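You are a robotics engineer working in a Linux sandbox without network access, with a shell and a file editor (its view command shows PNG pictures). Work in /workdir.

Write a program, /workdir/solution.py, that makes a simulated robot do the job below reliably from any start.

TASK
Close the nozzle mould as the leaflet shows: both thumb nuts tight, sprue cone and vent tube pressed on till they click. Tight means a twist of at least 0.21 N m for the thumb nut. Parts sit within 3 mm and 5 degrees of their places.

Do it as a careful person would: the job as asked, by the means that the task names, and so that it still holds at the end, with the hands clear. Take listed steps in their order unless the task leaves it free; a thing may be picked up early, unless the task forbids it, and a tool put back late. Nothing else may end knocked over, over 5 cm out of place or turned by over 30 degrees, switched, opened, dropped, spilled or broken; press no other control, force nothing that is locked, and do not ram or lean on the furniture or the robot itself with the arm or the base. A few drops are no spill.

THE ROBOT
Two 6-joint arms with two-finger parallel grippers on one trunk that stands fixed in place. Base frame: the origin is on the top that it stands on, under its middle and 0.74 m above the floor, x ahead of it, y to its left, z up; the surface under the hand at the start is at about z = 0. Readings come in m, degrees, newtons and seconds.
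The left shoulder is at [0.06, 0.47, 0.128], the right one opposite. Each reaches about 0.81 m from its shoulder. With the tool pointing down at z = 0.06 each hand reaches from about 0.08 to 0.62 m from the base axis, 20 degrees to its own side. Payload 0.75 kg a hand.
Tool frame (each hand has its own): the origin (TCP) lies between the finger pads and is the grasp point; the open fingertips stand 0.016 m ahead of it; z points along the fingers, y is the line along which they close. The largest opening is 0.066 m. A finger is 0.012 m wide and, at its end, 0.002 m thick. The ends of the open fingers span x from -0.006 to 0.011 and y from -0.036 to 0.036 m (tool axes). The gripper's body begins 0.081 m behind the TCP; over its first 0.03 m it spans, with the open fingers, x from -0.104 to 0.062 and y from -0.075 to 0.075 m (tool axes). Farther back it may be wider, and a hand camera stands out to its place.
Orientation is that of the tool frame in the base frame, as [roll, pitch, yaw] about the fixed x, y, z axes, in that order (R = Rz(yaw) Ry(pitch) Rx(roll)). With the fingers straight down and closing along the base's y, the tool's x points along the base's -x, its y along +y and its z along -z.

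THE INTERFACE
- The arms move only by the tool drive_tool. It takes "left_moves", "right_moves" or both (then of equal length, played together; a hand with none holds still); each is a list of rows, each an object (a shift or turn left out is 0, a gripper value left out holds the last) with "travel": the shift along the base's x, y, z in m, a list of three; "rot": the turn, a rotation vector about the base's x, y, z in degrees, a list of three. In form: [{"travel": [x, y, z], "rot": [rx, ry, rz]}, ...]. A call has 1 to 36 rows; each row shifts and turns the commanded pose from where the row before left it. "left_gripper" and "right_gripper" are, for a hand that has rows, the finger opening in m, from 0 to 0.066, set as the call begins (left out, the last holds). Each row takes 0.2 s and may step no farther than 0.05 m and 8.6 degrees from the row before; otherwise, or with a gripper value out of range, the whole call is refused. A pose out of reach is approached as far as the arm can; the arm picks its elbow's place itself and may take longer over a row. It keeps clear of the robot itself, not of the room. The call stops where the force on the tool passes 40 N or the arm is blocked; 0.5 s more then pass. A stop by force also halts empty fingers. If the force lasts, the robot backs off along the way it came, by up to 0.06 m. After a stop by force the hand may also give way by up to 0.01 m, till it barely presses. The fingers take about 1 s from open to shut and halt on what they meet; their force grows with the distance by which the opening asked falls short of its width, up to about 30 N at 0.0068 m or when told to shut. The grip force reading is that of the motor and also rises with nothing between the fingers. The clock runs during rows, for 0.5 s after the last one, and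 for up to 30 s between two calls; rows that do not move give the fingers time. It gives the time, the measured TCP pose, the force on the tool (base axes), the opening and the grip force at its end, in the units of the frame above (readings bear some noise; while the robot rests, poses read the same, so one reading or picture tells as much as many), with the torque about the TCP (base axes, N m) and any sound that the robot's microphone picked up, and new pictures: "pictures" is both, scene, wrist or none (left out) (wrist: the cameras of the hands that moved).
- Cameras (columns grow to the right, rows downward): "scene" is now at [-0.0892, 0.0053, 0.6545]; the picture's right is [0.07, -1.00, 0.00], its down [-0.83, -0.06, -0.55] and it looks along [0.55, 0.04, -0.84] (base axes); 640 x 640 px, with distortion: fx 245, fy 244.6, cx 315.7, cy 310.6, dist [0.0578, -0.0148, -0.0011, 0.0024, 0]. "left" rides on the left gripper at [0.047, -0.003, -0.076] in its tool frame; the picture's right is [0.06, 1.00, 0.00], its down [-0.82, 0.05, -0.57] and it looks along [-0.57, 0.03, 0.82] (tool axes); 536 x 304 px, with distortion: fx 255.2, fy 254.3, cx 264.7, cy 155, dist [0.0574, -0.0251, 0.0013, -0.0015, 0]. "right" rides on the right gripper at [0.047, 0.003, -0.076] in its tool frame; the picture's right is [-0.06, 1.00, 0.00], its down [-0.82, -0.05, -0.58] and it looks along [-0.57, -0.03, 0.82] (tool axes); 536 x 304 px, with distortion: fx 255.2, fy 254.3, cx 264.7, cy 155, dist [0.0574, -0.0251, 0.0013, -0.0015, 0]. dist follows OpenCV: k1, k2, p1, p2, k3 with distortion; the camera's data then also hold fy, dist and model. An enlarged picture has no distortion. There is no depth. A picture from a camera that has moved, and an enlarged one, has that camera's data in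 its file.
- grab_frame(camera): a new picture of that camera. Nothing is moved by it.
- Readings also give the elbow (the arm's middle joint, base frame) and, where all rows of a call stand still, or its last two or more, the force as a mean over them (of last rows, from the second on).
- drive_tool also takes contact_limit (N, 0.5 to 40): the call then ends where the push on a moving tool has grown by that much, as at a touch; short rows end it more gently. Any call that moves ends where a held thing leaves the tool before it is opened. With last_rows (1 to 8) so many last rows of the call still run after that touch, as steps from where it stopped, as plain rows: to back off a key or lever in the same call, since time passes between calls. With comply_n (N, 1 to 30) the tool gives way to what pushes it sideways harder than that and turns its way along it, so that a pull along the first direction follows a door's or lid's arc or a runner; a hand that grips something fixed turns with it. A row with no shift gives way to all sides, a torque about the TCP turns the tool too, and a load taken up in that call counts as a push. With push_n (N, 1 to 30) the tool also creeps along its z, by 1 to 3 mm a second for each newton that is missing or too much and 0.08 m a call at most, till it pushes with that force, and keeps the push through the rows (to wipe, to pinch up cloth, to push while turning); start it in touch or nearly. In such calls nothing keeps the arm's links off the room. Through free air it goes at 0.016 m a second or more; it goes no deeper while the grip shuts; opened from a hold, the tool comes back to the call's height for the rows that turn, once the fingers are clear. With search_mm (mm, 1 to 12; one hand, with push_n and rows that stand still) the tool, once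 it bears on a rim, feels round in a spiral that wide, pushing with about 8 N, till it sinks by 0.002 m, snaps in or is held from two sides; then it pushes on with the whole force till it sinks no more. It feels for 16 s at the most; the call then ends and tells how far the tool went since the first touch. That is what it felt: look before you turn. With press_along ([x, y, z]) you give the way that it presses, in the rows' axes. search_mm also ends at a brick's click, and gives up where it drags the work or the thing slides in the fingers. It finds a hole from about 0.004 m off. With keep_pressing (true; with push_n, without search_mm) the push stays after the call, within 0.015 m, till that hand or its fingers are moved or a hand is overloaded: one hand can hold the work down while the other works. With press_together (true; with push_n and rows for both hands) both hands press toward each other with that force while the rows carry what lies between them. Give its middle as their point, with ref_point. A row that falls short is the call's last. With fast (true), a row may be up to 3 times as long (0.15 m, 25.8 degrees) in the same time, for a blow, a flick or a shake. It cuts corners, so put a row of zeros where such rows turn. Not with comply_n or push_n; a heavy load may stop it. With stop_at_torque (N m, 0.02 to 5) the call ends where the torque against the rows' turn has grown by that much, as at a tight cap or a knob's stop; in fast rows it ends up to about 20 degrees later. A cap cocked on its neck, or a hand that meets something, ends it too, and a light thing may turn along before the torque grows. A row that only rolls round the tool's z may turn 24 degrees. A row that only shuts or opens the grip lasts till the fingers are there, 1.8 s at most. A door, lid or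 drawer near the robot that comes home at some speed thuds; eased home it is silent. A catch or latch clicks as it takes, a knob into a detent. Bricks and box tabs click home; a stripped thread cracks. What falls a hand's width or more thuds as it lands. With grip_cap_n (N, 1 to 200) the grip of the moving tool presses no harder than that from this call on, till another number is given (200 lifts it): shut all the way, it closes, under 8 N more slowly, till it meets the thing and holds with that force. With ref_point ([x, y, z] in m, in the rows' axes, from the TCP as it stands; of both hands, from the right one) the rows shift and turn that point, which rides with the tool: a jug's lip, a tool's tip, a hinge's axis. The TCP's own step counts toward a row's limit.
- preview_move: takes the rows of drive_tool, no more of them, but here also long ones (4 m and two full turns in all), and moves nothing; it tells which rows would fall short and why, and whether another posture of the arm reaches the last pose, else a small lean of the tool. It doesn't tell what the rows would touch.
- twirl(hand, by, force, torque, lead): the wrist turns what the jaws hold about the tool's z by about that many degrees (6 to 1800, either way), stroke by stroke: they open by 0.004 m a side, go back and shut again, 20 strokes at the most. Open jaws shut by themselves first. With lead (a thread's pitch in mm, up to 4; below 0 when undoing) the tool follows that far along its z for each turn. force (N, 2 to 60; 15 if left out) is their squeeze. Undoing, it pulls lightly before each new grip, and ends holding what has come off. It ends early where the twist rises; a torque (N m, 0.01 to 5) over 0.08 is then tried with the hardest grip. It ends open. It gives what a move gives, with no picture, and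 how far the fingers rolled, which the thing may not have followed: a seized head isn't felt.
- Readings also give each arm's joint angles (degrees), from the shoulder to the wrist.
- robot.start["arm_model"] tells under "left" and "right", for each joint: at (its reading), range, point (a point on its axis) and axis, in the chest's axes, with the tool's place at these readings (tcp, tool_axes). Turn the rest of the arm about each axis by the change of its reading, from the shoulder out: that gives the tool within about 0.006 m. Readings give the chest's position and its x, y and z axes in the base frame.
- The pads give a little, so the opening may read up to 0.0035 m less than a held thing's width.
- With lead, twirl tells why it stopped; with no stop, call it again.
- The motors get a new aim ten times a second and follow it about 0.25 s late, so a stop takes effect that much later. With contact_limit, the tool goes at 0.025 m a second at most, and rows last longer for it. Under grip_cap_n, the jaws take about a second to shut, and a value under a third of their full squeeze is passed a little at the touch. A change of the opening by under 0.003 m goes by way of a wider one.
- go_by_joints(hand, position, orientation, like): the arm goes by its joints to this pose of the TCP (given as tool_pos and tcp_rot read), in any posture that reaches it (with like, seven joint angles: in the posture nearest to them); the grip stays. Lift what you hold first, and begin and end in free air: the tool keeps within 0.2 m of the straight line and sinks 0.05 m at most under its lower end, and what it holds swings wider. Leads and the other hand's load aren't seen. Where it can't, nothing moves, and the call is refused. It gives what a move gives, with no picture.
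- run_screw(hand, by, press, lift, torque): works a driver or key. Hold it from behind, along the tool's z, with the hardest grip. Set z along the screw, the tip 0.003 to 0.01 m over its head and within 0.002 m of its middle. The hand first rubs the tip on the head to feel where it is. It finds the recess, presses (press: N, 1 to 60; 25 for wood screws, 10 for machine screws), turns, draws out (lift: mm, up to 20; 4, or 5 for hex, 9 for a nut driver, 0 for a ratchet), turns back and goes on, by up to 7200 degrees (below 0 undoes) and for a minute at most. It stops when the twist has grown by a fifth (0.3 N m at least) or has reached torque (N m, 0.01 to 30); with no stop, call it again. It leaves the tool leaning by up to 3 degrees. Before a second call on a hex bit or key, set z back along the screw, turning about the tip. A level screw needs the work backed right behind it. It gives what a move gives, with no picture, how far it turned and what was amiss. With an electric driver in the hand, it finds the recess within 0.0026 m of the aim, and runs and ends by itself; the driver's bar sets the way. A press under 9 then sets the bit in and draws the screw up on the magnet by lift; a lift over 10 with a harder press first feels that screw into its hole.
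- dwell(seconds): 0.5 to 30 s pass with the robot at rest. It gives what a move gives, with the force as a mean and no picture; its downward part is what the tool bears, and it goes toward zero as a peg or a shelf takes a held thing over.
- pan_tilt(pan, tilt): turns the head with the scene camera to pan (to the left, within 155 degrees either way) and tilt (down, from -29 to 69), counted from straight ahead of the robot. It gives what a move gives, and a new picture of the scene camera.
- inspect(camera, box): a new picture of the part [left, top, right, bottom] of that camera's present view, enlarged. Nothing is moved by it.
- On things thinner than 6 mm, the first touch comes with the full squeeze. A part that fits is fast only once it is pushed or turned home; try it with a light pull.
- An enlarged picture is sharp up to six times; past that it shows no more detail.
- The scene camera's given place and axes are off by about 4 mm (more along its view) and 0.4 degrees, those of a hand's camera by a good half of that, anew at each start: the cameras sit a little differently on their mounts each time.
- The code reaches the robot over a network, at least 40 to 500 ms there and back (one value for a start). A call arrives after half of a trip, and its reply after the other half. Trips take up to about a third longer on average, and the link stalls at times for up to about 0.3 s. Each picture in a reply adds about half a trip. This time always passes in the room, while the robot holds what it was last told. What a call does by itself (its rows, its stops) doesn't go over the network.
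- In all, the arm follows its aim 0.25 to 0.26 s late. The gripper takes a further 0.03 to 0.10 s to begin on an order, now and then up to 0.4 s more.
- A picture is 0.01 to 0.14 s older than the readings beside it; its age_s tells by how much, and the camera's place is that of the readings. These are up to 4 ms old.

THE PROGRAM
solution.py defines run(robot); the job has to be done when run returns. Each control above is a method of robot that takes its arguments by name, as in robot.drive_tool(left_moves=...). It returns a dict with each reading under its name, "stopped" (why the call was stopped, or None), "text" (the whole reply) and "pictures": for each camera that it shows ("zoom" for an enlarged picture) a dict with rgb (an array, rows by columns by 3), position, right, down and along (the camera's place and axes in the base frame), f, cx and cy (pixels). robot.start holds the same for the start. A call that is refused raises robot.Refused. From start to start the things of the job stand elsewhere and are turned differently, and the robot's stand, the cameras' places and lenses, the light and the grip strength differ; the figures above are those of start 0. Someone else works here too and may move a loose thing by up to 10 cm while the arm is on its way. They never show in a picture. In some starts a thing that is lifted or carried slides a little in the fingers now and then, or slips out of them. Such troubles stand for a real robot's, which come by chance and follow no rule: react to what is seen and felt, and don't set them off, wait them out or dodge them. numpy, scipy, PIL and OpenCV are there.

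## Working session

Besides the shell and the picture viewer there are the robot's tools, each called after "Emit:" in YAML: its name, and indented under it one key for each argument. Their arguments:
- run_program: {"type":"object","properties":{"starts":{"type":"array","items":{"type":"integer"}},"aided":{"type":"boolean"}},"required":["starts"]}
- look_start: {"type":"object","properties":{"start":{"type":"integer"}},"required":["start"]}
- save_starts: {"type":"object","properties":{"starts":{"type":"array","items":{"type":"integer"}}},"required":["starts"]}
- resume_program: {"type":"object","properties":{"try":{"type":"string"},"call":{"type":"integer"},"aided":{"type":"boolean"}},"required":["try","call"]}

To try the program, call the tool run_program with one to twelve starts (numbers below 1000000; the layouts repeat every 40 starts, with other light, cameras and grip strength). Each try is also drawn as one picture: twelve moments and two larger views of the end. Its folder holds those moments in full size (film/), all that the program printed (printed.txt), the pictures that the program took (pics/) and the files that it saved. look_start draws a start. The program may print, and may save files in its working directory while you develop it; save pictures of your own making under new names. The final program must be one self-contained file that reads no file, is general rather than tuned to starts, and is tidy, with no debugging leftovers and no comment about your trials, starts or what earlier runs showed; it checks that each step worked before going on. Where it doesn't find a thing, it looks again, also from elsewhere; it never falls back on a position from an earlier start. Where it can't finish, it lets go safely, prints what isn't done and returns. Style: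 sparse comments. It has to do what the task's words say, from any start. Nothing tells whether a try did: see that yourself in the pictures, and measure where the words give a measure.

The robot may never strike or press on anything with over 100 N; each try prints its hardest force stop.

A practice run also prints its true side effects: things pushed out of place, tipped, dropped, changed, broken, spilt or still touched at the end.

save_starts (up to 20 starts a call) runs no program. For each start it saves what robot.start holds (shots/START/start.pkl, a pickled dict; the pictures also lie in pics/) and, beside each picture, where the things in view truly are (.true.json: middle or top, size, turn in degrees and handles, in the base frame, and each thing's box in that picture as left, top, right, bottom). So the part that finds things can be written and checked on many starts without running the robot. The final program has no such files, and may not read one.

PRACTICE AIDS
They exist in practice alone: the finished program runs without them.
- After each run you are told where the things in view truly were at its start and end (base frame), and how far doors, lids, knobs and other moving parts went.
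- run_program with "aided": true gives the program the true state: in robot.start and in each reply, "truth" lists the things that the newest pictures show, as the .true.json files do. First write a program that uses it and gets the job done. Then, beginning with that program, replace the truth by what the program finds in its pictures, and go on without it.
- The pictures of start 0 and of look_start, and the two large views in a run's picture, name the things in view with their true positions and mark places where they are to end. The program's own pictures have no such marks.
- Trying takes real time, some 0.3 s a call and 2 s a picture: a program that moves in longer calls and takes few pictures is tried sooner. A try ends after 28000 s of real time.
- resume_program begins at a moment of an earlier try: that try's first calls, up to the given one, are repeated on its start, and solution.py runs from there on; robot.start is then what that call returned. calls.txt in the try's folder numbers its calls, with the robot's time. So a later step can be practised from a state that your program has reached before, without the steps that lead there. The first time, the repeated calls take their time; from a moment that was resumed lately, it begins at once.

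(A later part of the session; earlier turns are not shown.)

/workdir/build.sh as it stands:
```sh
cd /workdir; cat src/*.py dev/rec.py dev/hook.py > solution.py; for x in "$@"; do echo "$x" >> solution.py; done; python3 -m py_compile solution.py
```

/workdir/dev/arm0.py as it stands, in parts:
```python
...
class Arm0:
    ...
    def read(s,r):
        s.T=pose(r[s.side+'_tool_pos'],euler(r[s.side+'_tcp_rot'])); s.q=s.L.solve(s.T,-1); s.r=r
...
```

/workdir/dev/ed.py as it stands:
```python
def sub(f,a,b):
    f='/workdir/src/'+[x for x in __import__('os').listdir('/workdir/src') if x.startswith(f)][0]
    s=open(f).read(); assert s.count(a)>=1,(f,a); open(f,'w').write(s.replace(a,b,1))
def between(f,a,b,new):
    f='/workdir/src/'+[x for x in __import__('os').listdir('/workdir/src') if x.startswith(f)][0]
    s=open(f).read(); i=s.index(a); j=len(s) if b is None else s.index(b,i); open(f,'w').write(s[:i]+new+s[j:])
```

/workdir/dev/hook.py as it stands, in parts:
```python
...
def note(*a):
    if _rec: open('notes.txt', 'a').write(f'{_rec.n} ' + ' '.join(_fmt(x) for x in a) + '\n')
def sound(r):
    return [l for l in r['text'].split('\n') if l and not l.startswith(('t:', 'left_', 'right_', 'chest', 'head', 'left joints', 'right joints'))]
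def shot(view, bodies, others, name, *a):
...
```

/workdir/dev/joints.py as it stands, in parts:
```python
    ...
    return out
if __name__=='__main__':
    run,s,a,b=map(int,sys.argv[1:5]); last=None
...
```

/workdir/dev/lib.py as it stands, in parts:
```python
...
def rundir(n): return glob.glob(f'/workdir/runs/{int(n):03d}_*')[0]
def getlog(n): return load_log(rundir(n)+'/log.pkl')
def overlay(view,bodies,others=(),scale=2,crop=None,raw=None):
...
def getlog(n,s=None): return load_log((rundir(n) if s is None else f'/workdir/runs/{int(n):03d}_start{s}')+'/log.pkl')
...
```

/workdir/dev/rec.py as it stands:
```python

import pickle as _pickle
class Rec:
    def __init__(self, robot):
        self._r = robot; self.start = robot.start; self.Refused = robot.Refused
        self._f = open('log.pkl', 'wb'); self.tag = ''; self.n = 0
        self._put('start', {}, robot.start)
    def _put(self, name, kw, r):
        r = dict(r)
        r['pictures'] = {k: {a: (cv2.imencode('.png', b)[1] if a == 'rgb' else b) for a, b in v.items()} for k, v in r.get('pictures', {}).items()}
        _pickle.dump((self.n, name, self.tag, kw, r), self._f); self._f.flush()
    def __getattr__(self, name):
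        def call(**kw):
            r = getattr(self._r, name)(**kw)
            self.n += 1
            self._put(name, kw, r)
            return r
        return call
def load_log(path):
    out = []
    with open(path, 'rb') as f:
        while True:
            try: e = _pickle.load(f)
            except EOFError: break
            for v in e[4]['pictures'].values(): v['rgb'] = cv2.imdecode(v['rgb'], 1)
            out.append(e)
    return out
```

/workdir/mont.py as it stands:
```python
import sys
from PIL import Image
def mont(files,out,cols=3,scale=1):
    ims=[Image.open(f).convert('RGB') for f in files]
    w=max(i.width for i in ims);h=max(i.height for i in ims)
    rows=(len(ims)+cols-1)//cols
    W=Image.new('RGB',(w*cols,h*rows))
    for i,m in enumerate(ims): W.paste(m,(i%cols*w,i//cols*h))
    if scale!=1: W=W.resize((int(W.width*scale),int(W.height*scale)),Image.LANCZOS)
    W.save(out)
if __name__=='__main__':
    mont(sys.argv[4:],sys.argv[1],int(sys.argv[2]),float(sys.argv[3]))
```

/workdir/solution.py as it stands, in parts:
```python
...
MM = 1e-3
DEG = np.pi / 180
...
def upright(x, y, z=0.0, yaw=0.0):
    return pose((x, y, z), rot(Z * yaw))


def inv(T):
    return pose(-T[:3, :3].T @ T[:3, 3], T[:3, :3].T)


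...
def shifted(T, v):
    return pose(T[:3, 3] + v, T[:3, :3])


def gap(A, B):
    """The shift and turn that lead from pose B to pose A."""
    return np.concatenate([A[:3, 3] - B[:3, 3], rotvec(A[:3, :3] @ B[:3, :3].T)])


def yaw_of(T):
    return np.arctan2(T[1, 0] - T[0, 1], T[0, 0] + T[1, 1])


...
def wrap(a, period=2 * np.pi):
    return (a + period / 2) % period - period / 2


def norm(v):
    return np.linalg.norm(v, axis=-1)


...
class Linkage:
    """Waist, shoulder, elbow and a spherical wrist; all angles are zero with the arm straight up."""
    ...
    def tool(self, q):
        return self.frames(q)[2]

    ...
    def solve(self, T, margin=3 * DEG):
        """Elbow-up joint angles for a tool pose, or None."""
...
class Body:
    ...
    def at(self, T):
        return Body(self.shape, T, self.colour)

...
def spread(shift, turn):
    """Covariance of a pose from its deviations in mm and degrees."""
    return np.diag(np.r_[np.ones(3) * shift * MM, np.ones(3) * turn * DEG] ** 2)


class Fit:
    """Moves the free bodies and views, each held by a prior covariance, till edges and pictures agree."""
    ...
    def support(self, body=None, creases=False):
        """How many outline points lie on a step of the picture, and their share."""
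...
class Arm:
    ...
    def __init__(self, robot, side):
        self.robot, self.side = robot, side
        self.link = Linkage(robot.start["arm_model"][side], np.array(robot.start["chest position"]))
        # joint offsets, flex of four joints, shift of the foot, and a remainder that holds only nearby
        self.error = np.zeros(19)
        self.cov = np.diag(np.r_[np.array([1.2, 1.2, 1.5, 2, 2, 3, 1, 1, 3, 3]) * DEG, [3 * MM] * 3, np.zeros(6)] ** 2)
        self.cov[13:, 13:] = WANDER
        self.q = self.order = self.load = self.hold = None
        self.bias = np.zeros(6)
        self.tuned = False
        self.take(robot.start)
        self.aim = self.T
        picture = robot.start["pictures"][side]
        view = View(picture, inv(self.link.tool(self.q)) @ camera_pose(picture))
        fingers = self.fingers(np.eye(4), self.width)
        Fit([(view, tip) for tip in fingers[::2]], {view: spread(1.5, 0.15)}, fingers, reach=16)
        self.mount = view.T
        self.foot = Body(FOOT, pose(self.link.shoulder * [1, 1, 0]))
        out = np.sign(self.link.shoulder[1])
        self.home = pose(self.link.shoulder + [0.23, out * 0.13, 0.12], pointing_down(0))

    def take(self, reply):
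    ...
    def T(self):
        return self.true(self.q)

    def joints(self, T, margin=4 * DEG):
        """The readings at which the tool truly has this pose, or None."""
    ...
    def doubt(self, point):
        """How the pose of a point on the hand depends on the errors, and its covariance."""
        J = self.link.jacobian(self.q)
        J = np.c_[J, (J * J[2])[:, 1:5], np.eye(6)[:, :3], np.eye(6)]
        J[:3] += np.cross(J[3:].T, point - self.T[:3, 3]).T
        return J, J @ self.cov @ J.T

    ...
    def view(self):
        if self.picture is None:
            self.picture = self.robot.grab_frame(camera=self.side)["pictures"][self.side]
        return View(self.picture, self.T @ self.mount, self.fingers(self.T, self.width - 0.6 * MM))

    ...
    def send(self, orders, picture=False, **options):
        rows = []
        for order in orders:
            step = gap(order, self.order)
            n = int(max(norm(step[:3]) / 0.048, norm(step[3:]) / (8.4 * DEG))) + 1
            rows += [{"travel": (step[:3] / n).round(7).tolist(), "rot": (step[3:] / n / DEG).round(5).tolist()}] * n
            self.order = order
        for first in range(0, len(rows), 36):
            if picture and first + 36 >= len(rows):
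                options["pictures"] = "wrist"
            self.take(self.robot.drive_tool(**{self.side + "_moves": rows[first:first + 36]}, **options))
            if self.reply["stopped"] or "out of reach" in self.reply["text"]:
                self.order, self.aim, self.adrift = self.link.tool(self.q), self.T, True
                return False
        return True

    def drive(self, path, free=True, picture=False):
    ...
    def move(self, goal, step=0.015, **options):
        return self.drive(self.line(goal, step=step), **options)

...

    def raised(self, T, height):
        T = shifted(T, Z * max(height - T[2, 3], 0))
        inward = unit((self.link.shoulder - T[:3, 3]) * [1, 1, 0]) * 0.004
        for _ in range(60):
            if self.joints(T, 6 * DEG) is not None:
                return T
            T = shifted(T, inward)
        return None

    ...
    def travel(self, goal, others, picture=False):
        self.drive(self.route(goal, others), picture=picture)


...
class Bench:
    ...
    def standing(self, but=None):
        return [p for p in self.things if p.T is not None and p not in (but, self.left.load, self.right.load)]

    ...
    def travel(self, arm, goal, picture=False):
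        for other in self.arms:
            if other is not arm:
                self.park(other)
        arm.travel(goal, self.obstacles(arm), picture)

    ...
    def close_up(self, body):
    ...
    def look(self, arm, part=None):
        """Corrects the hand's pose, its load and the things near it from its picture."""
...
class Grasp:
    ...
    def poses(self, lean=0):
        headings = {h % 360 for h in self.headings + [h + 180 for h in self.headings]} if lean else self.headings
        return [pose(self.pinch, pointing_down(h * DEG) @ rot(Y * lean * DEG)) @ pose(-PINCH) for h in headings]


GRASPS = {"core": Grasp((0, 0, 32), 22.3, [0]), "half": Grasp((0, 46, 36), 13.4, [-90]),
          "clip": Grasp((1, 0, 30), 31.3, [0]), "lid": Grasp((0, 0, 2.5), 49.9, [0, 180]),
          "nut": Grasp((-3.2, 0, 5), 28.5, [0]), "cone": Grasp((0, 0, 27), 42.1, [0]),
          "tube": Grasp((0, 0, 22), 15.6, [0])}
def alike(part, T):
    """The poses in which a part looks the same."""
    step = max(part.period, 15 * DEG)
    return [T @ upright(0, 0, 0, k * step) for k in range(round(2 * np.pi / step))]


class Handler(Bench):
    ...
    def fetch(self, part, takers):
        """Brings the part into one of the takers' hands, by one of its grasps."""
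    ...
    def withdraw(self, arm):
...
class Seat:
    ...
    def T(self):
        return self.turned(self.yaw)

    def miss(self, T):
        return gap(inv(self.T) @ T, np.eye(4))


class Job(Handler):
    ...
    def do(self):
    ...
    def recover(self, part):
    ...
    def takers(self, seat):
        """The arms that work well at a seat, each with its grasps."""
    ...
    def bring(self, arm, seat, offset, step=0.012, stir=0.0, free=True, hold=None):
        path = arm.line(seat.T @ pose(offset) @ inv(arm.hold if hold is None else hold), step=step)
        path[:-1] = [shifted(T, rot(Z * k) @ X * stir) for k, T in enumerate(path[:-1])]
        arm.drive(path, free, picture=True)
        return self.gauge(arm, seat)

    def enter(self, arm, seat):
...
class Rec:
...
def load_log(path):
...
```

View /workdir/runs/012_start14/film.png

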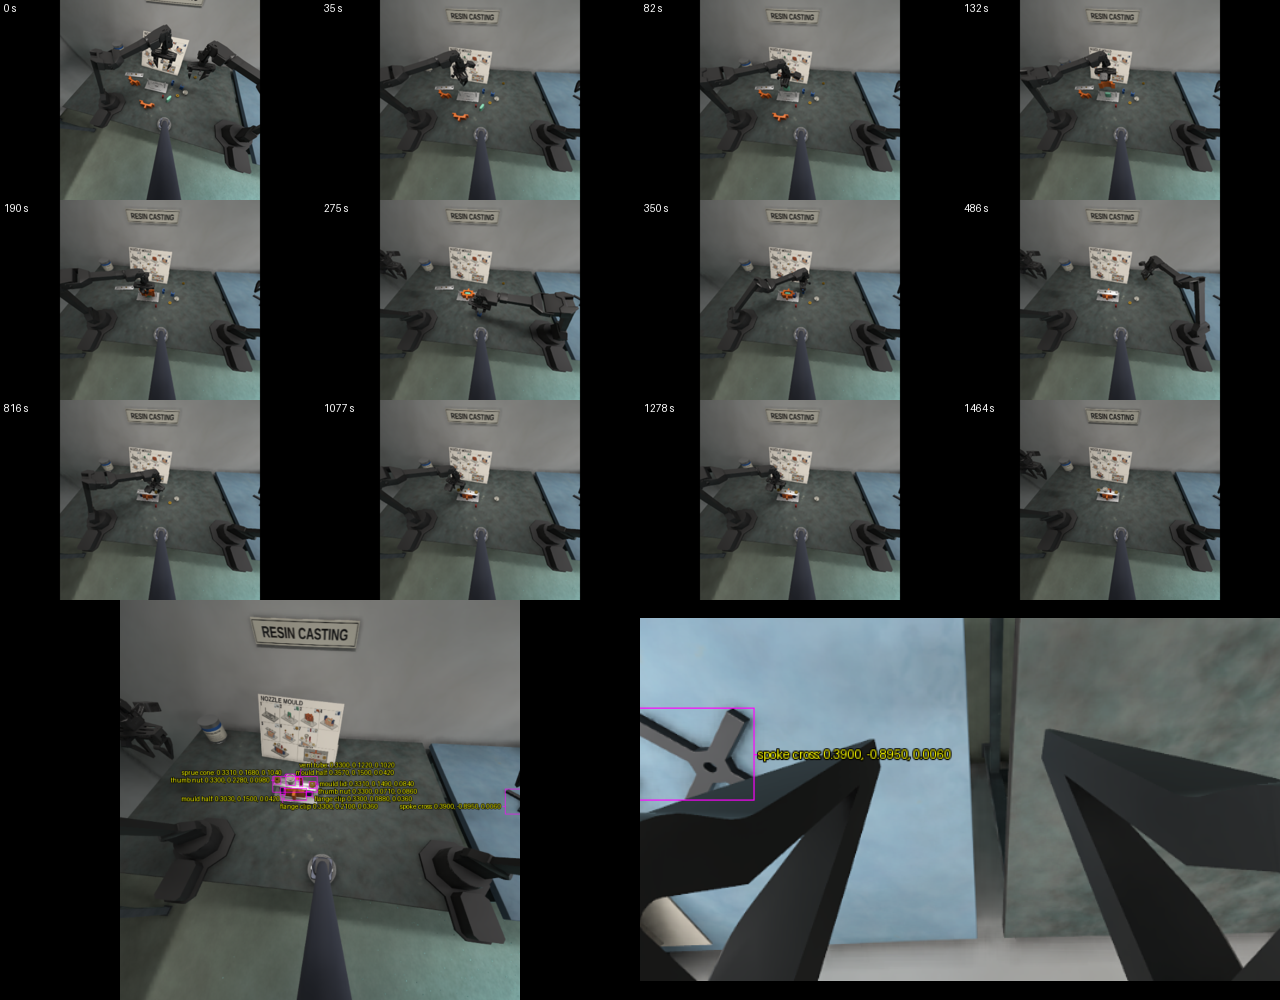

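```bash
cd /workdir
ls runs/012_start2 runs/012_start2/film | head -30; cp solution.py runs/012_start2/sol.py; cp solution.py runs/012_start14/sol.py
cat > dev/replay.py <<'E'
"""replay.py run start call... : replays the logged replies with the run's own code, dumps states/run_start_call.pkl (state just before the next call)"""
import sys,os,types,pickle,glob
def replay(run,start,calls,patch=None,src=None):
    d=f'/workdir/runs/{run:03d}_start{start}'
    m=types.ModuleType('solmod'); sys.modules['solmod']=m
    f=src or (d+'/solution.py' if os.path.exists(d+'/solution.py') else d+'/sol.py')
    exec(compile(open(f).read(),f,'exec'),m.__dict__)
    if patch: patch(m)
    log=m.load_log(d+'/log.pkl')
    class Done(BaseException): pass
    class R:
        start=log[0][4]; n=0
        class Refused(Exception): pass
        def __getattr__(self,name):
            def call(**kw):
                if R.n in calls:
                    for o in (job,*job.arms): o.robot=None
                    os.makedirs('/workdir/states',exist_ok=True)
                    pickle.dump(job,open(f'/workdir/states/{run}_{start}_{R.n}.pkl','wb'))
                    for o in (job,*job.arms): o.robot=self
                if R.n>=max(calls) or R.n+1>=len(log): raise Done
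                R.n+=1; assert log[R.n][1]==name,(R.n,name,log[R.n][1])
                return log[R.n][4]
            return call
    m.R=R
    job=m.Job(R())
    try: job.do()
    except Done: pass
    return m,job,log
if __name__=='__main__':
    replay(int(sys.argv[1]),int(sys.argv[2]),list(map(int,sys.argv[3:])))
E
time python3 dev/replay.py 12 2 173 187; python3 - <<'E'
exec(open('/workdir/dev/lib.py').read())
log=getlog(12,14)
for n in (207,276): print({k:v for k,v in log[n][4].items() if k not in('pictures','text','truth') and not k.startswith('right')})
print([t for t in log[304][4]['truth'] if 'nut' in str(t)][:1])
L=Linkage(log[0][4]['arm_model']['left'],np.array(log[0][4]['chest position'])); print(L.limits/DEG)
E
```

```text
runs/012_start2:
calls.txt
dbg
film
film.png
log.pkl
notes.txt
pics
printed.txt
solution.py

runs/012_start2/film:
00_0s.png
01_22s.png
02_63s.png
03_93s.png
04_119s.png
05_158s.png
06_231s.png
07_294s.png
08_375s.png
09_468s.png
10_768s.png
11_950s.png
{'stopped': 'the twist at the wrist rose to the torque asked for', 't': 894.3, 'left_tool_pos': [0.3278, 0.0695, 0.0989], 'left_tcp_rot': [-178.5, 0.1, 136.1], 'left_ft_force': [0.9, 0.1, 0.4], 'left_mean force': [0.43, -1.03, 0.47], 'left_torque': [0.12, 0.05, -0.06], 'left_gripper_width': 0.066, 'left_finger_force': 0.1, 'left_joint angles': [55.7, 26.9, 0.0, 76.7, 1.4, 76.1, 11.3], 'left_elbow': [0.1658, 0.3139, 0.369], 'chest position': [0.0, -0.0, 0.1281], 'chest axes': [[1.0, 0.0, 0.0], [0.0, 1.0, 0.0], [0.0, 0.0, 1.0]], 'head pan, tilt': [6.1, 56.1], 'fingers rolled': 598.0, 'strokes': 7}
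{'stopped': None, 't': 1378.3, 'left_tool_pos': [0.3323, 0.1661, 0.1283], 'left_tcp_rot': [-178.2, -1.6, -179.3], 'left_ft_force': [-0.9, -1.0, 11.1], 'left_mean force': [-0.46, -0.92, 11.89], 'left_torque': [0.42, 0.1, 0.02], 'left_gripper_width': 0.0403, 'left_finger_force': 21.8, 'left_joint angles': [46.9, 11.6, 0.0, 94.3, 2.5, 73.9, 46.9], 'left_elbow': [0.141, 0.3829, 0.41], "left joints allow a turn about the tool's z of": [220.0, -120.0], 'chest position': [0.0, -0.0, 0.1281], 'chest axes': [[1.0, 0.0, 0.0001], [0.0, 1.0, 0.0001], [-0.0001, -0.0001, 1.0]], 'head pan, tilt': [6.1, 56.1], 'heard': 'snap'}
[{'name': 'thumb nut', 'centre': [0.33, 0.228, 0.098], 'size': [0.03, 0.029, 0.016], 'yaw': 107.0, 'tilt': 5, 'foot_top_z': [0.088, 0.107]}]
[[-175.0023  174.9977]
 [ -92.7789   81.2211]
 [  -9.2189  166.7811]
 [-174.9672  175.0328]
 [-105.0284  125.9716]
 [-175.041   174.959 ]]
real	0m33.316s
user	0m41.895s
sys	0m0.439s
```

```bash
cd /workdir && python3 - <<'E'
exec(open('/workdir/dev/ed.py').read())
sub('g','''    def raised(self, T, height):''','''    def roll(self, angle, width=None, picture=False):
        """Sets the opening, then turns the last joint alone."""
        n = int(abs(angle) / (22 * DEG)) + 1
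        axis = self.order[:3, 2]
        rows = [{"rot": (axis * angle / n / DEG).round(5).tolist()}] * n
        options = {"pictures": "wrist"} if picture else {}
        if width is not None:
            options[self.side + "_gripper"] = float(width)
            rows = [{"travel": [0, 0, 0]}] * 5 + rows
        self.take(self.robot.drive_tool(**{self.side + "_moves": rows + [{"travel": [0, 0, 0]}]}, **options))
        self.order, self.aim = (T @ upright(0, 0, 0, angle) for T in (self.order, self.aim))
        return self.arrived()

    @property
    def twist(self):
        return -np.dot(self.reply[self.side + "_torque"], self.link.tool(self.q)[:3, 2])

    def raised(self, T, height):''')
sub('g','''            if self.reply["stopped"] or "out of reach" in self.reply["text"]:
                self.order, self.aim, self.adrift = self.link.tool(self.q), self.T, True
                return False
        return True
''','''            if not self.arrived():
                return False
        return True

    def arrived(self):
        if self.reply["stopped"] or "out of reach" in self.reply["text"]:
            self.order, self.aim, self.adrift = self.link.tool(self.q), self.T, True
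            return False
        return True
''')
sub('g','self.tuned = False\n','self.tuned, self.adrift = False, True\n')
E
cat >> dev/hook.py <<'E'
def load_job(robot, name):
    global _rec
    _rec = Rec(robot)
    class Un(_pickle.Unpickler):
        def find_class(self, module, n):
            return globals()[n] if module == 'solmod' else super().find_class(module, n)
    job = Un(open(f'/workdir/states/{name}.pkl', 'rb')).load()
    for o in (job, *job.arms): o.robot = _rec
    return job
E
cat > /tmp/x.py <<'E'
def height(job, arm, seat, nut):
    nut.T, T = None, nut.T
    job.look(arm)
    nut.T = T
    hand, head = arm.view(), job.close_up(job.plate)
    mould = [job.plate] + [p for p in job.standing(nut) if p.seat]
    out = []
    for views in ({hand: arm.doubt(hand.T[:3, 3])[1]}, {head: spread(3, 0.3)}, {hand: arm.doubt(hand.T[:3, 3])[1], head: spread(3, 0.3)}):
        body = nut.at(T)
        others = job.standing(nut) + [body]
        Fit([(v, p) for v in views for p in mould], views, others)
        fit = Fit([(v, p) for v in views for p in mould + [body]], {**views, body: spread([0.1, 0.1, 2], [0.3, 0.3, 8])}, others, 16, 0.25)
        out.append((seat.miss(body.T)[2] / MM, fit.support(body)))
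    for v in views: shot(v, mould + [body], others, 'nut' + 'hH'[v is head])
    note('HEIGHT', out, 'yaw', wrap(yaw_of(body.T) - yaw_of(T)) / DEG, 'tool', seat.miss(arm.T)[:3] / MM)
    nut.T = body.T
    return seat.miss(body.T)[2]
def run_down(job, arm, seat, gapz):
    nut, hold = arm.load, arm.hold
    job.bring(arm, seat, Z * 0.005, 0.001, 0.7 * MM, False)
    nut.T, arm.load, nut.seat = arm.T @ arm.hold, None, seat
    grasp = GRASPS['nut'].poses()[0]
    for k in range(12):
        z = seat.miss(nut.T)[2]
        turn = min(168 * DEG - arm.q[5], (z - gapz) / 1.25e-3 * 2 * np.pi)
        if turn < 40 * DEG: break
        arm.roll(turn, 0)
        note('rolled', turn / DEG, arm.twist, arm.width / MM, arm.reply['left_ft_force'], sound(arm.reply))
        back = (arm.q[5] + 168 * DEG) // (36 * DEG) * 36 * DEG
        arm.roll(-back, 0.04, True)
        nut.T = upright(*seat.T[:2, 3], nut.T[2, 3] - turn / 2 / np.pi * 1.25e-3, yaw_of(arm.T @ inv(grasp)))
        height(job, arm, seat, nut)
        if norm(gap(nut.T @ grasp, arm.T)[:3]) > 1.3 * MM:
            arm.move(nut.T @ grasp, free=False)
    seat.part = nut
def tighten(job, arm, seat):
    arm.roll(0.0, 0)
    for k in range(45):
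        arm.roll(8 * DEG)
        note('tight', arm.q[5] / DEG, (arm.link.solve(arm.order, -1)[5] - arm.q[5]) / DEG, arm.twist, arm.width / MM, arm.reply['left_finger_force'], arm.reply['left_ft_force'], sound(arm.reply))
        if arm.twist > 0.4 or arm.q[5] > 160 * DEG: break
    arm.roll(0.0, 0.04, True)
    nut = seat.part
    nut.T = upright(*nut.T[:3, 3], yaw_of(arm.T @ inv(GRASPS['nut'].poses()[0])))
    height(job, arm, seat, nut)
    note([(t['name'], t['centre'], t['yaw'], t.get('tilt')) for t in arm.reply['truth'] if t['name'] in ('thumb nut', 'mould lid')])
def run(robot):
    job = load_job(robot, '12_2_187')
    arm = job.left; arm.adrift = False
    s1, s2 = job.seats[6:8]
    run_down(job, arm, s1, 0.4e-3)
    job.withdraw(arm)
    part = [p for p in job.things if p.kind == 'nut' and not p.seat][0]
    try:
        job.fetch(part, job.takers(s2))
    except Lost:
        job.recover(part); job.fetch(part, job.takers(s2))
    s2.yaw = 90
    job.enter(arm, s2)
    run_down(job, arm, s2, 0.4e-3)
    tighten(job, arm, s2)
    job.withdraw(arm)
    grasp = GRASPS['nut'].poses()[0]
    V = min(alike(s1.part, s1.part.T), key=lambda V: 9 if arm.joints(V @ grasp) is None else abs(arm.joints(V @ grasp)[5] + 120 * DEG))
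    job.travel(arm, shifted(V @ grasp, Z * 0.03), True); job.look(arm)
    arm.move(V @ grasp)
    tighten(job, arm, s1)
    job.withdraw(arm)
E
sh build.sh; cat /tmp/x.py >> solution.py
```

```text
(no output)
```

Emit:
resume_program:
  try: "012_start2"
  call: 187
  aided: true

```text
start 2: the program ran to its end; ended at 1032 s after 165 calls; force stops 0; side effects: none; picture: runs/013_start2/film.png
truly, at the start (base frame, m): oval core middle [0.213, -0.064, 0.025], turned -170.0 degrees; mould half middle [0.085, 0.287, 0.028], turned 30.0 degrees; flange clip middle [0.207, 0.326, 0.022], turned 151.0 degrees; mould half middle [0.263, 0.43, 0.028], turned 79.0 degrees; flange clip middle [0.343, -0.152, 0.022], turned 26.0 degrees; mould lid middle [0.394, 0.315, 0.01], turned -91.0 degrees; thumb nut middle [0.218, -0.005, 0.008], turned -46.0 degrees; thumb nut middle [0.114, 0.052, 0.008], turned -22.0 degrees; sprue cone middle [0.087, -0.083, 0.019], turned 158.0 degrees; vent tube middle [0.412, -0.066, 0.02], turned 152.0 degrees; mould base plate middle [0.23, 0.15, 0.048], turned -90.0 degrees; leaflet middle [0.558, 0.096, 0.133], turned -90.0 degrees
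truly, at the end (base frame, m): mould half middle [0.256, 0.153, 0.042], turned -90.0 degrees; flange clip middle [0.229, 0.213, 0.036], turned 90.0 degrees; mould half middle [0.201, 0.153, 0.042], turned 90.0 degrees; flange clip middle [0.229, 0.092, 0.036], turned -89.0 degrees; mould lid middle [0.229, 0.152, 0.084], turned -89.0 degrees; thumb nut middle [0.229, 0.074, 0.086], turned 164.0 degrees; thumb nut middle [0.327, 0.242, 0.008], turned -90.0 degrees; sprue cone middle [0.087, -0.083, 0.019], turned 158.0 degrees; vent tube middle [0.412, -0.066, 0.02], turned 152.0 degrees; mould base plate middle [0.229, 0.152, 0.048], turned -90.0 degrees; leaflet middle [0.558, 0.096, 0.133], turned -90.0 degrees; spoke cross middle [0.29, -0.895, 0.006], turned -45.0 degrees
```

```bash
cd /workdir; grep -E "gauge|HEIGHT|rolled|thumb|gripped" runs/013_start2/notes.txt | cut -c1-200; grep tight runs/013_start2/notes.txt | awk 'NR%3==1' | cut -c1-120; d=runs/013_start2/dbg; python3 mont.py /tmp/m.png 2 0.8 $(ls $d/*nuth.jpg | sed -n '1p;3p;5p;8p') $(ls $d/*nutH.jpg | sed -n '1p;5p')
```

```text
1 gauge [-0.15 0.38 8.1 -0.15 0.14 0.28] aim [-0.04 0.01 5.0] F [0.41 -0.78 8.8] []
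2 rolled 232.8 0.05 29.0 [1.9 -1.7 1.7] []
4 HEIGHT [[7.4 [72 0.95]] [7.3 [0 0.00]] [7.4 [72 0.95]]] yaw 1.3 tool [-3.8 0.37 22.5]
6 rolled 325.2 0.03 29.0 [1.4 -3.4 0.30] []
8 HEIGHT [[6.5 [68 0.97]] [6.2 [0 0.00]] [6.5 [67 0.96]]] yaw 2.9 tool [-0.32 -1.3 30.1]
10 rolled 326.5 0.00 29.0 [0.40 -1.6 2.6] []
12 HEIGHT [[5.2 [71 1.0]] [5.3 [0 0.00]] [5.2 [71 1.0]]] yaw 0.38 tool [-1.8 0.05 28.8]
14 rolled 324.1 -0.02 29.0 [0.60 -0.80 0.10] []
16 HEIGHT [[4.1 [70 0.97]] [4.1 [0 0.00]] [4.1 [70 0.97]]] yaw 1.4 tool [-0.17 -0.22 26.4]
17 rolled 323.7 0.03 29.0 [1.1 -2.2 0.90] []
19 HEIGHT [[2.8 [67 0.96]] [3.0 [0 0.00]] [2.8 [67 0.96]]] yaw 2.3 tool [-1.1 1.1 25.5]
21 rolled 326.1 0.03 29.0 [3.5 -5.5 0.20] []
23 HEIGHT [[1.6 [66 0.94]] [1.6 [0 0.00]] [1.6 [66 0.94]]] yaw 1.9 tool [-0.84 -0.61 24.0]
24 rolled 324.0 0.08 28.8 [1.3 0.50 0.60] []
26 HEIGHT [[0.65 [69 1.0]] [0.49 [0 0.00]] [0.65 [69 1.0]]] yaw 4.7 tool [-1.9 -0.72 23.8]
28 rolled 71.4 0.06 29.0 [-1.5 2.8 0.00] []
30 HEIGHT [[0.92 [68 0.94]] [0.40 [0 0.00]] [0.92 [67 0.93]]] yaw 0.26 tool [-0.94 0.21 23.0]
31 rolled 151.1 0.12 29.0 [-1.8 3.9 -0.40] []
33 HEIGHT [[1.5 [38 0.51]] [0.40 [0 0.00]] [1.5 [37 0.50]]] yaw -2.2 tool [-1.2 0.59 22.5]
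35 rolled 308.7 0.27 27.9 [-0.40 2.2 0.60] []
37 HEIGHT [[-1.8 [68 0.96]] [1.5 [10 0.43]] [-1.8 [75 0.79]]] yaw -12.3 tool [-1.7 -1.4 23.0]
47 gripped 29.0 28.5 30.7
51 gauge [0.75 -0.45 31.7 -0.37 -0.28 -0.15] aim [0.04 -0.00 29.1] F [0.13 -0.52 2.0] []
52 gauge [1.1 -0.01 21.0 -0.39 -0.19 0.08] aim [0.04 0.02 20.2] F [0.58 -0.59 2.5] []
53 gauge [0.29 0.47 12.8 -0.45 0.11 -0.17] aim [-0.00 0.01 10.2] F [-0.10 -0.02 14.0] []
54 gauge [0.79 -0.06 12.5 -0.43 -0.65 -0.05] aim [0.05 -0.01 5.3] F [-2.0 4.1 21.7] []
55 rolled 221.3 0.04 28.1 [-4.5 -1.5 11.9] []
57 HEIGHT [[11.1 [8 0.11]] [11.7 [0 0.00]] [11.2 [12 0.16]]] yaw -0.62 tool [-3.5 -3.7 25.0]
59 rolled 322.2 0.00 0.00 [1.1 -3.0 -1.3] []
61 HEIGHT [[11.2 [10 0.14]] [10.0 [1 0.07]] [11.2 [19 0.23]]] yaw -1.2 tool [2.7 0.21 34.4]
63 rolled 323.2 0.01 0.00 [-0.10 0.30 0.20] [stopped in row 14 (left hand): the held thing left the tool; the commanded pose is now the measured one]
65 HEIGHT [[9.7 [9 0.12]] [10.5 [6 0.26]] [10.3 [15 0.15]]] yaw 0.01 tool [-5.7 4.3 30.4]
67 rolled 315.9 0.03 0.00 [-1.2 2.0 -1.0] []
69 HEIGHT [[8.8 [18 0.25]] [9.3 [1 0.25]] [8.9 [18 0.23]]] yaw -0.20 tool [1.4 -3.0 31.4]
71 rolled 323.6 0.02 0.00 [-2.3 4.4 -2.1] []
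73 HEIGHT [[7.2 [15 0.21]] [8.0 [3 0.20]] [7.5 [15 0.17]]] yaw 0.94 tool [-0.89 0.59 33.2]
75 rolled 324.3 -0.02 0.00 [-2.6 2.0 -0.90] []
77 HEIGHT [[5.8 [12 0.17]] [6.5 [2 0.22]] [6.2 [9 0.11]]] yaw -1.1 tool [-2.0 -0.28 29.5]
79 rolled 323.1 0.01 0.00 [-2.6 3.8 -0.80] []
81 HEIGHT [[5.8 [16 0.23]] [5.3 [2 0.12]] [6.1 [16 0.18]]] yaw 0.15 tool [-1.2 1.3 32.0]
83 rolled 323.1 0.02 0.00 [-3.6 5.7 -0.10] []
85 HEIGHT [[5.2 [17 0.25]] [4.8 [3 0.33]] [5.3 [17 0.23]]] yaw -0.63 tool [0.60 -2.0 32.0]
87 rolled 323.6 0.04 0.00 [-2.3 3.2 -0.20] [stopped in row 9 (left hand): the held thing left the tool; the commanded pose is now the measured one]
89 HEIGHT [[4.4 [18 0.26]] [4.2 [1 0.07]] [4.4 [19 0.23]]] yaw 0.58 tool [-0.53 -1.2 32.9]
91 rolled 322.2 -0.01 0.00 [-0.40 0.60 -0.40] [stopped in row 19 (left hand): the held thing left the tool; the commanded pose is now the measured one]
93 HEIGHT [[3.5 [17 0.23]] [3.3 [5 0.22]] [4.0 [18 0.18]]] yaw 0.86 tool [2.6 6.9 25.1]
95 rolled 320.5 -0.00 0.00 [0.00 0.10 -0.70] [stopped in row 12 (left hand): the held thing left the tool; the commanded pose is now the measured one]
97 HEIGHT [[3.5 [14 0.21]] [2.9 [0 0.00]] [3.4 [9 0.14]]] yaw -0.08 tool [-4.0 -6.4 29.7]
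99 rolled 318.2 -0.04 0.00 [-0.80 0.00 0.60] [stopped in row 20 (left hand): the held thing left the tool; the commanded pose is now the measured one]
101 HEIGHT [[1.5 [7 0.10]] [2.3 [0 0.00]] [0.94 [11 0.14]]] yaw -1.5 tool [4.2 3.1 23.9]
145 HEIGHT [[1.2 [18 0.26]] [0.77 [2 0.10]] [0.75 [17 0.19]]] yaw 2.2 tool [-0.29 1.5 24.9]
145 [[mould lid [0.23 0.15 0.08] -89.0 4] [thumb nut [0.23 0.07 0.09] -145.0 0] [thumb nut [0.33 0.24 0.01] -90.0 0]]
164 HEIGHT [[-1.5 [43 0.60]] [-2.6 [44 0.92]] [-2.0 [83 0.71]]] yaw -8.1 tool [0.47 1.6 18.7]
164 [[mould lid [0.23 0.15 0.08] -89.0 5] [thumb nut [0.23 0.07 0.09] 164.0 0] [thumb nut [0.33 0.24 0.01] -90.0 0]]
104 tight -151.8 0.12 0.07 7.1 30.8 [-3.9 3.7 -0.20] []
107 tight -127.1 -0.61 -0.02 7.1 31.4 [-2.6 3.8 -0.30] []
110 tight -103.8 0.16 0.05 7.1 30.9 [-6.5 6.0 2.4] []
113 tight -80.3 0.62 0.08 7.1 30.7 [-6.4 6.1 1.7] []
116 tight -56.8 1.1 0.10 7.1 30.7 [-2.4 2.9 3.4] []
119 tight -32.8 1.2 0.06 7.1 31.0 [0.30 0.70 1.1] []
122 tight -9.1 1.4 0.05 7.1 31.6 [0.60 -1.7 -0.40] []
125 tight 14.6 1.7 -0.01 7.1 31.2 [0.80 -3.6 2.0] []
128 tight 38.3 2.0 0.04 7.1 30.9 [0.40 -3.1 3.5] []
131 tight 62.2 2.1 0.13 7.1 31.5 [-2.5 -1.0 4.7] []
134 tight 86.4 2.0 0.16 7.1 30.4 [-4.9 2.5 7.6] []
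137 tight 111.3 1.0 0.08 7.1 30.5 [-4.9 4.8 8.5] []
140 tight 135.6 0.69 0.07 7.1 30.2 [-3.9 4.9 4.7] []
143 tight 160.1 0.23 0.07 7.1 31.5 [-5.2 6.0 0.70] []
155 tight -95.6 0.44 0.03 29.0 31.0 [-2.8 4.3 1.9] []
158 tight -72.0 0.77 0.06 29.0 31.5 [-1.3 0.40 2.9] []
161 tight -49.7 2.5 0.37 27.9 31.4 [-2.8 0.10 0.20] []
```

View /tmp/m.png

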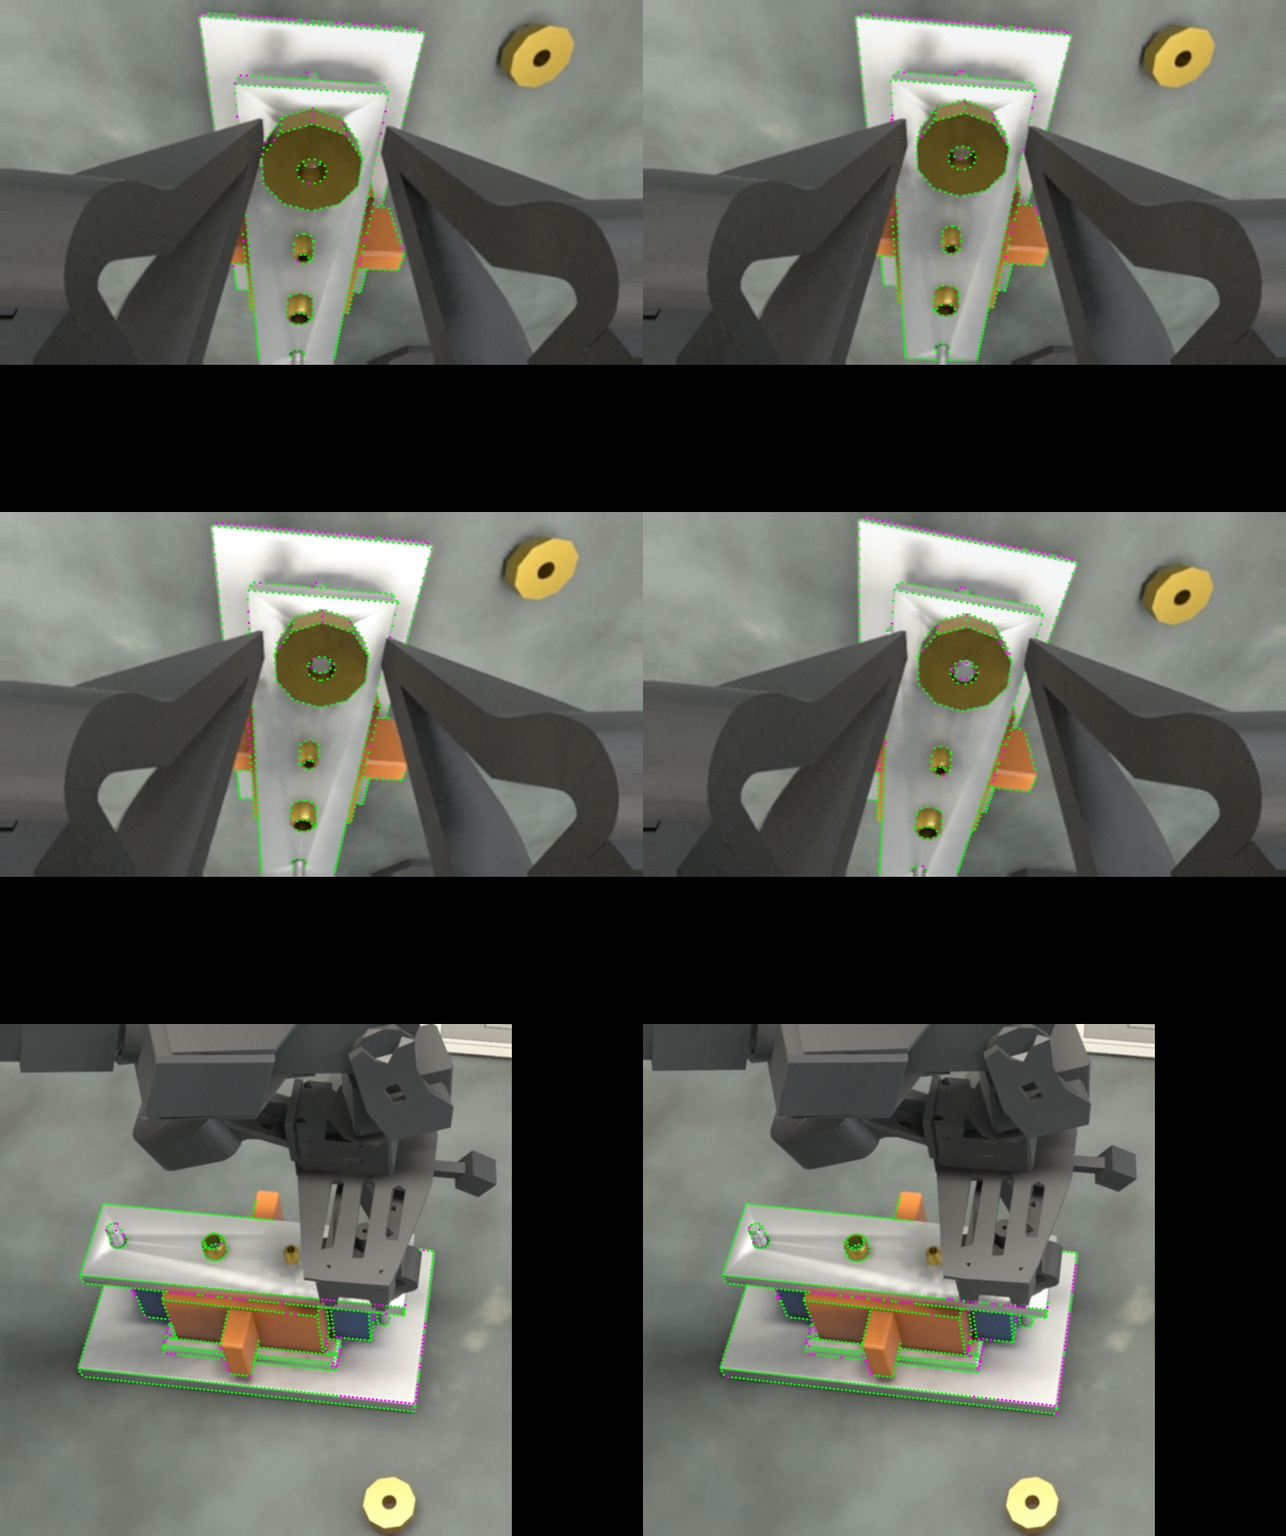

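```bash
cd /workdir && grep tight runs/013_start2/notes.txt | tail -9 | cut -c1-100; python3 - <<'E'
exec(open('/workdir/dev/lib.py').read())
log=getlog(13,2)
for n,name,tag,kw,r in log[:40]:
    if name=='drive_tool' and r['pictures']:
        print(n,[(t['name'][-3:],t['centre'],t['yaw'],t.get('tilt'),t.get('foot_top_z')) for t in r['truth'] if t['name'] in('thumb nut','mould lid') and t['centre'][2]>0.05])
E
```

```text
154 tight -103.6 0.38 0.04 29.0 31.1 [-2.2 2.4 3.1] []
155 tight -95.6 0.44 0.03 29.0 31.0 [-2.8 4.3 1.9] []
156 tight -87.9 0.70 0.04 29.0 31.3 [-2.8 3.0 2.3] []
157 tight -79.5 0.34 0.03 29.0 30.7 [-1.2 -1.7 6.2] []
158 tight -72.0 0.77 0.06 29.0 31.5 [-1.3 0.40 2.9] []
159 tight -64.9 1.7 0.25 29.0 30.8 [-0.30 -1.1 2.2] []
160 tight -56.2 1.0 0.12 28.6 30.7 [-1.1 -0.10 2.4] []
161 tight -49.7 2.5 0.37 27.9 31.4 [-2.8 0.10 0.20] []
162 tight -42.6 3.4 0.54 28.1 31.3 [-2.5 1.5 1.8] []
1 [('lid', [0.231, 0.15, 0.08], -90.0, 0, [0.07, 0.09]), ('nut', [0.23, 0.071, 0.095], 18.0, 0, [0.087, 0.103])]
3 [('lid', [0.231, 0.15, 0.08], -90.0, 0, [0.07, 0.09]), ('nut', [0.23, 0.071, 0.095], 146.0, 0, [0.087, 0.103])]
7 [('lid', [0.23, 0.15, 0.08], -90.0, 0, [0.07, 0.09]), ('nut', [0.229, 0.072, 0.094], -177.0, 0, [0.086, 0.102])]
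11 [('lid', [0.23, 0.15, 0.08], -90.0, 0, [0.07, 0.09]), ('nut', [0.229, 0.072, 0.092], -143.0, 0, [0.084, 0.1])]
15 [('lid', [0.23, 0.15, 0.08], -90.0, 0, [0.07, 0.09]), ('nut', [0.229, 0.072, 0.091], -106.0, 0, [0.083, 0.099])]
18 [('lid', [0.23, 0.15, 0.08], -90.0, 0, [0.07, 0.09]), ('nut', [0.229, 0.072, 0.09], -68.0, 0, [0.082, 0.098])]
22 [('lid', [0.23, 0.15, 0.08], -90.0, 0, [0.07, 0.09]), ('nut', [0.229, 0.072, 0.089], -34.0, 0, [0.081, 0.097])]
25 [('lid', [0.23, 0.15, 0.08], -90.0, 0, [0.07, 0.09]), ('nut', [0.229, 0.072, 0.088], 5.0, 0, [0.08, 0.096])]
29 [('lid', [0.23, 0.15, 0.081], -90.0, 1, [0.069, 0.092]), ('nut', [0.229, 0.072, 0.088], -65.0, 0, [0.08, 0.096])]
32 [('lid', [0.23, 0.149, 0.081], -90.0, 2, [0.068, 0.095]), ('nut', [0.229, 0.072, 0.087], 145.0, 0, [0.079, 0.095])]
36 [('lid', [0.23, 0.149, 0.083], -90.0, 4, [0.066, 0.1]), ('nut', [0.229, 0.072, 0.086], -145.0, 0, [0.078, 0.094])]
39 [('lid', [0.23, 0.149, 0.083], -90.0, 4, [0.066, 0.1]), ('nut', [0.229, 0.072, 0.086], -145.0, 0, [0.078, 0.094])]
```

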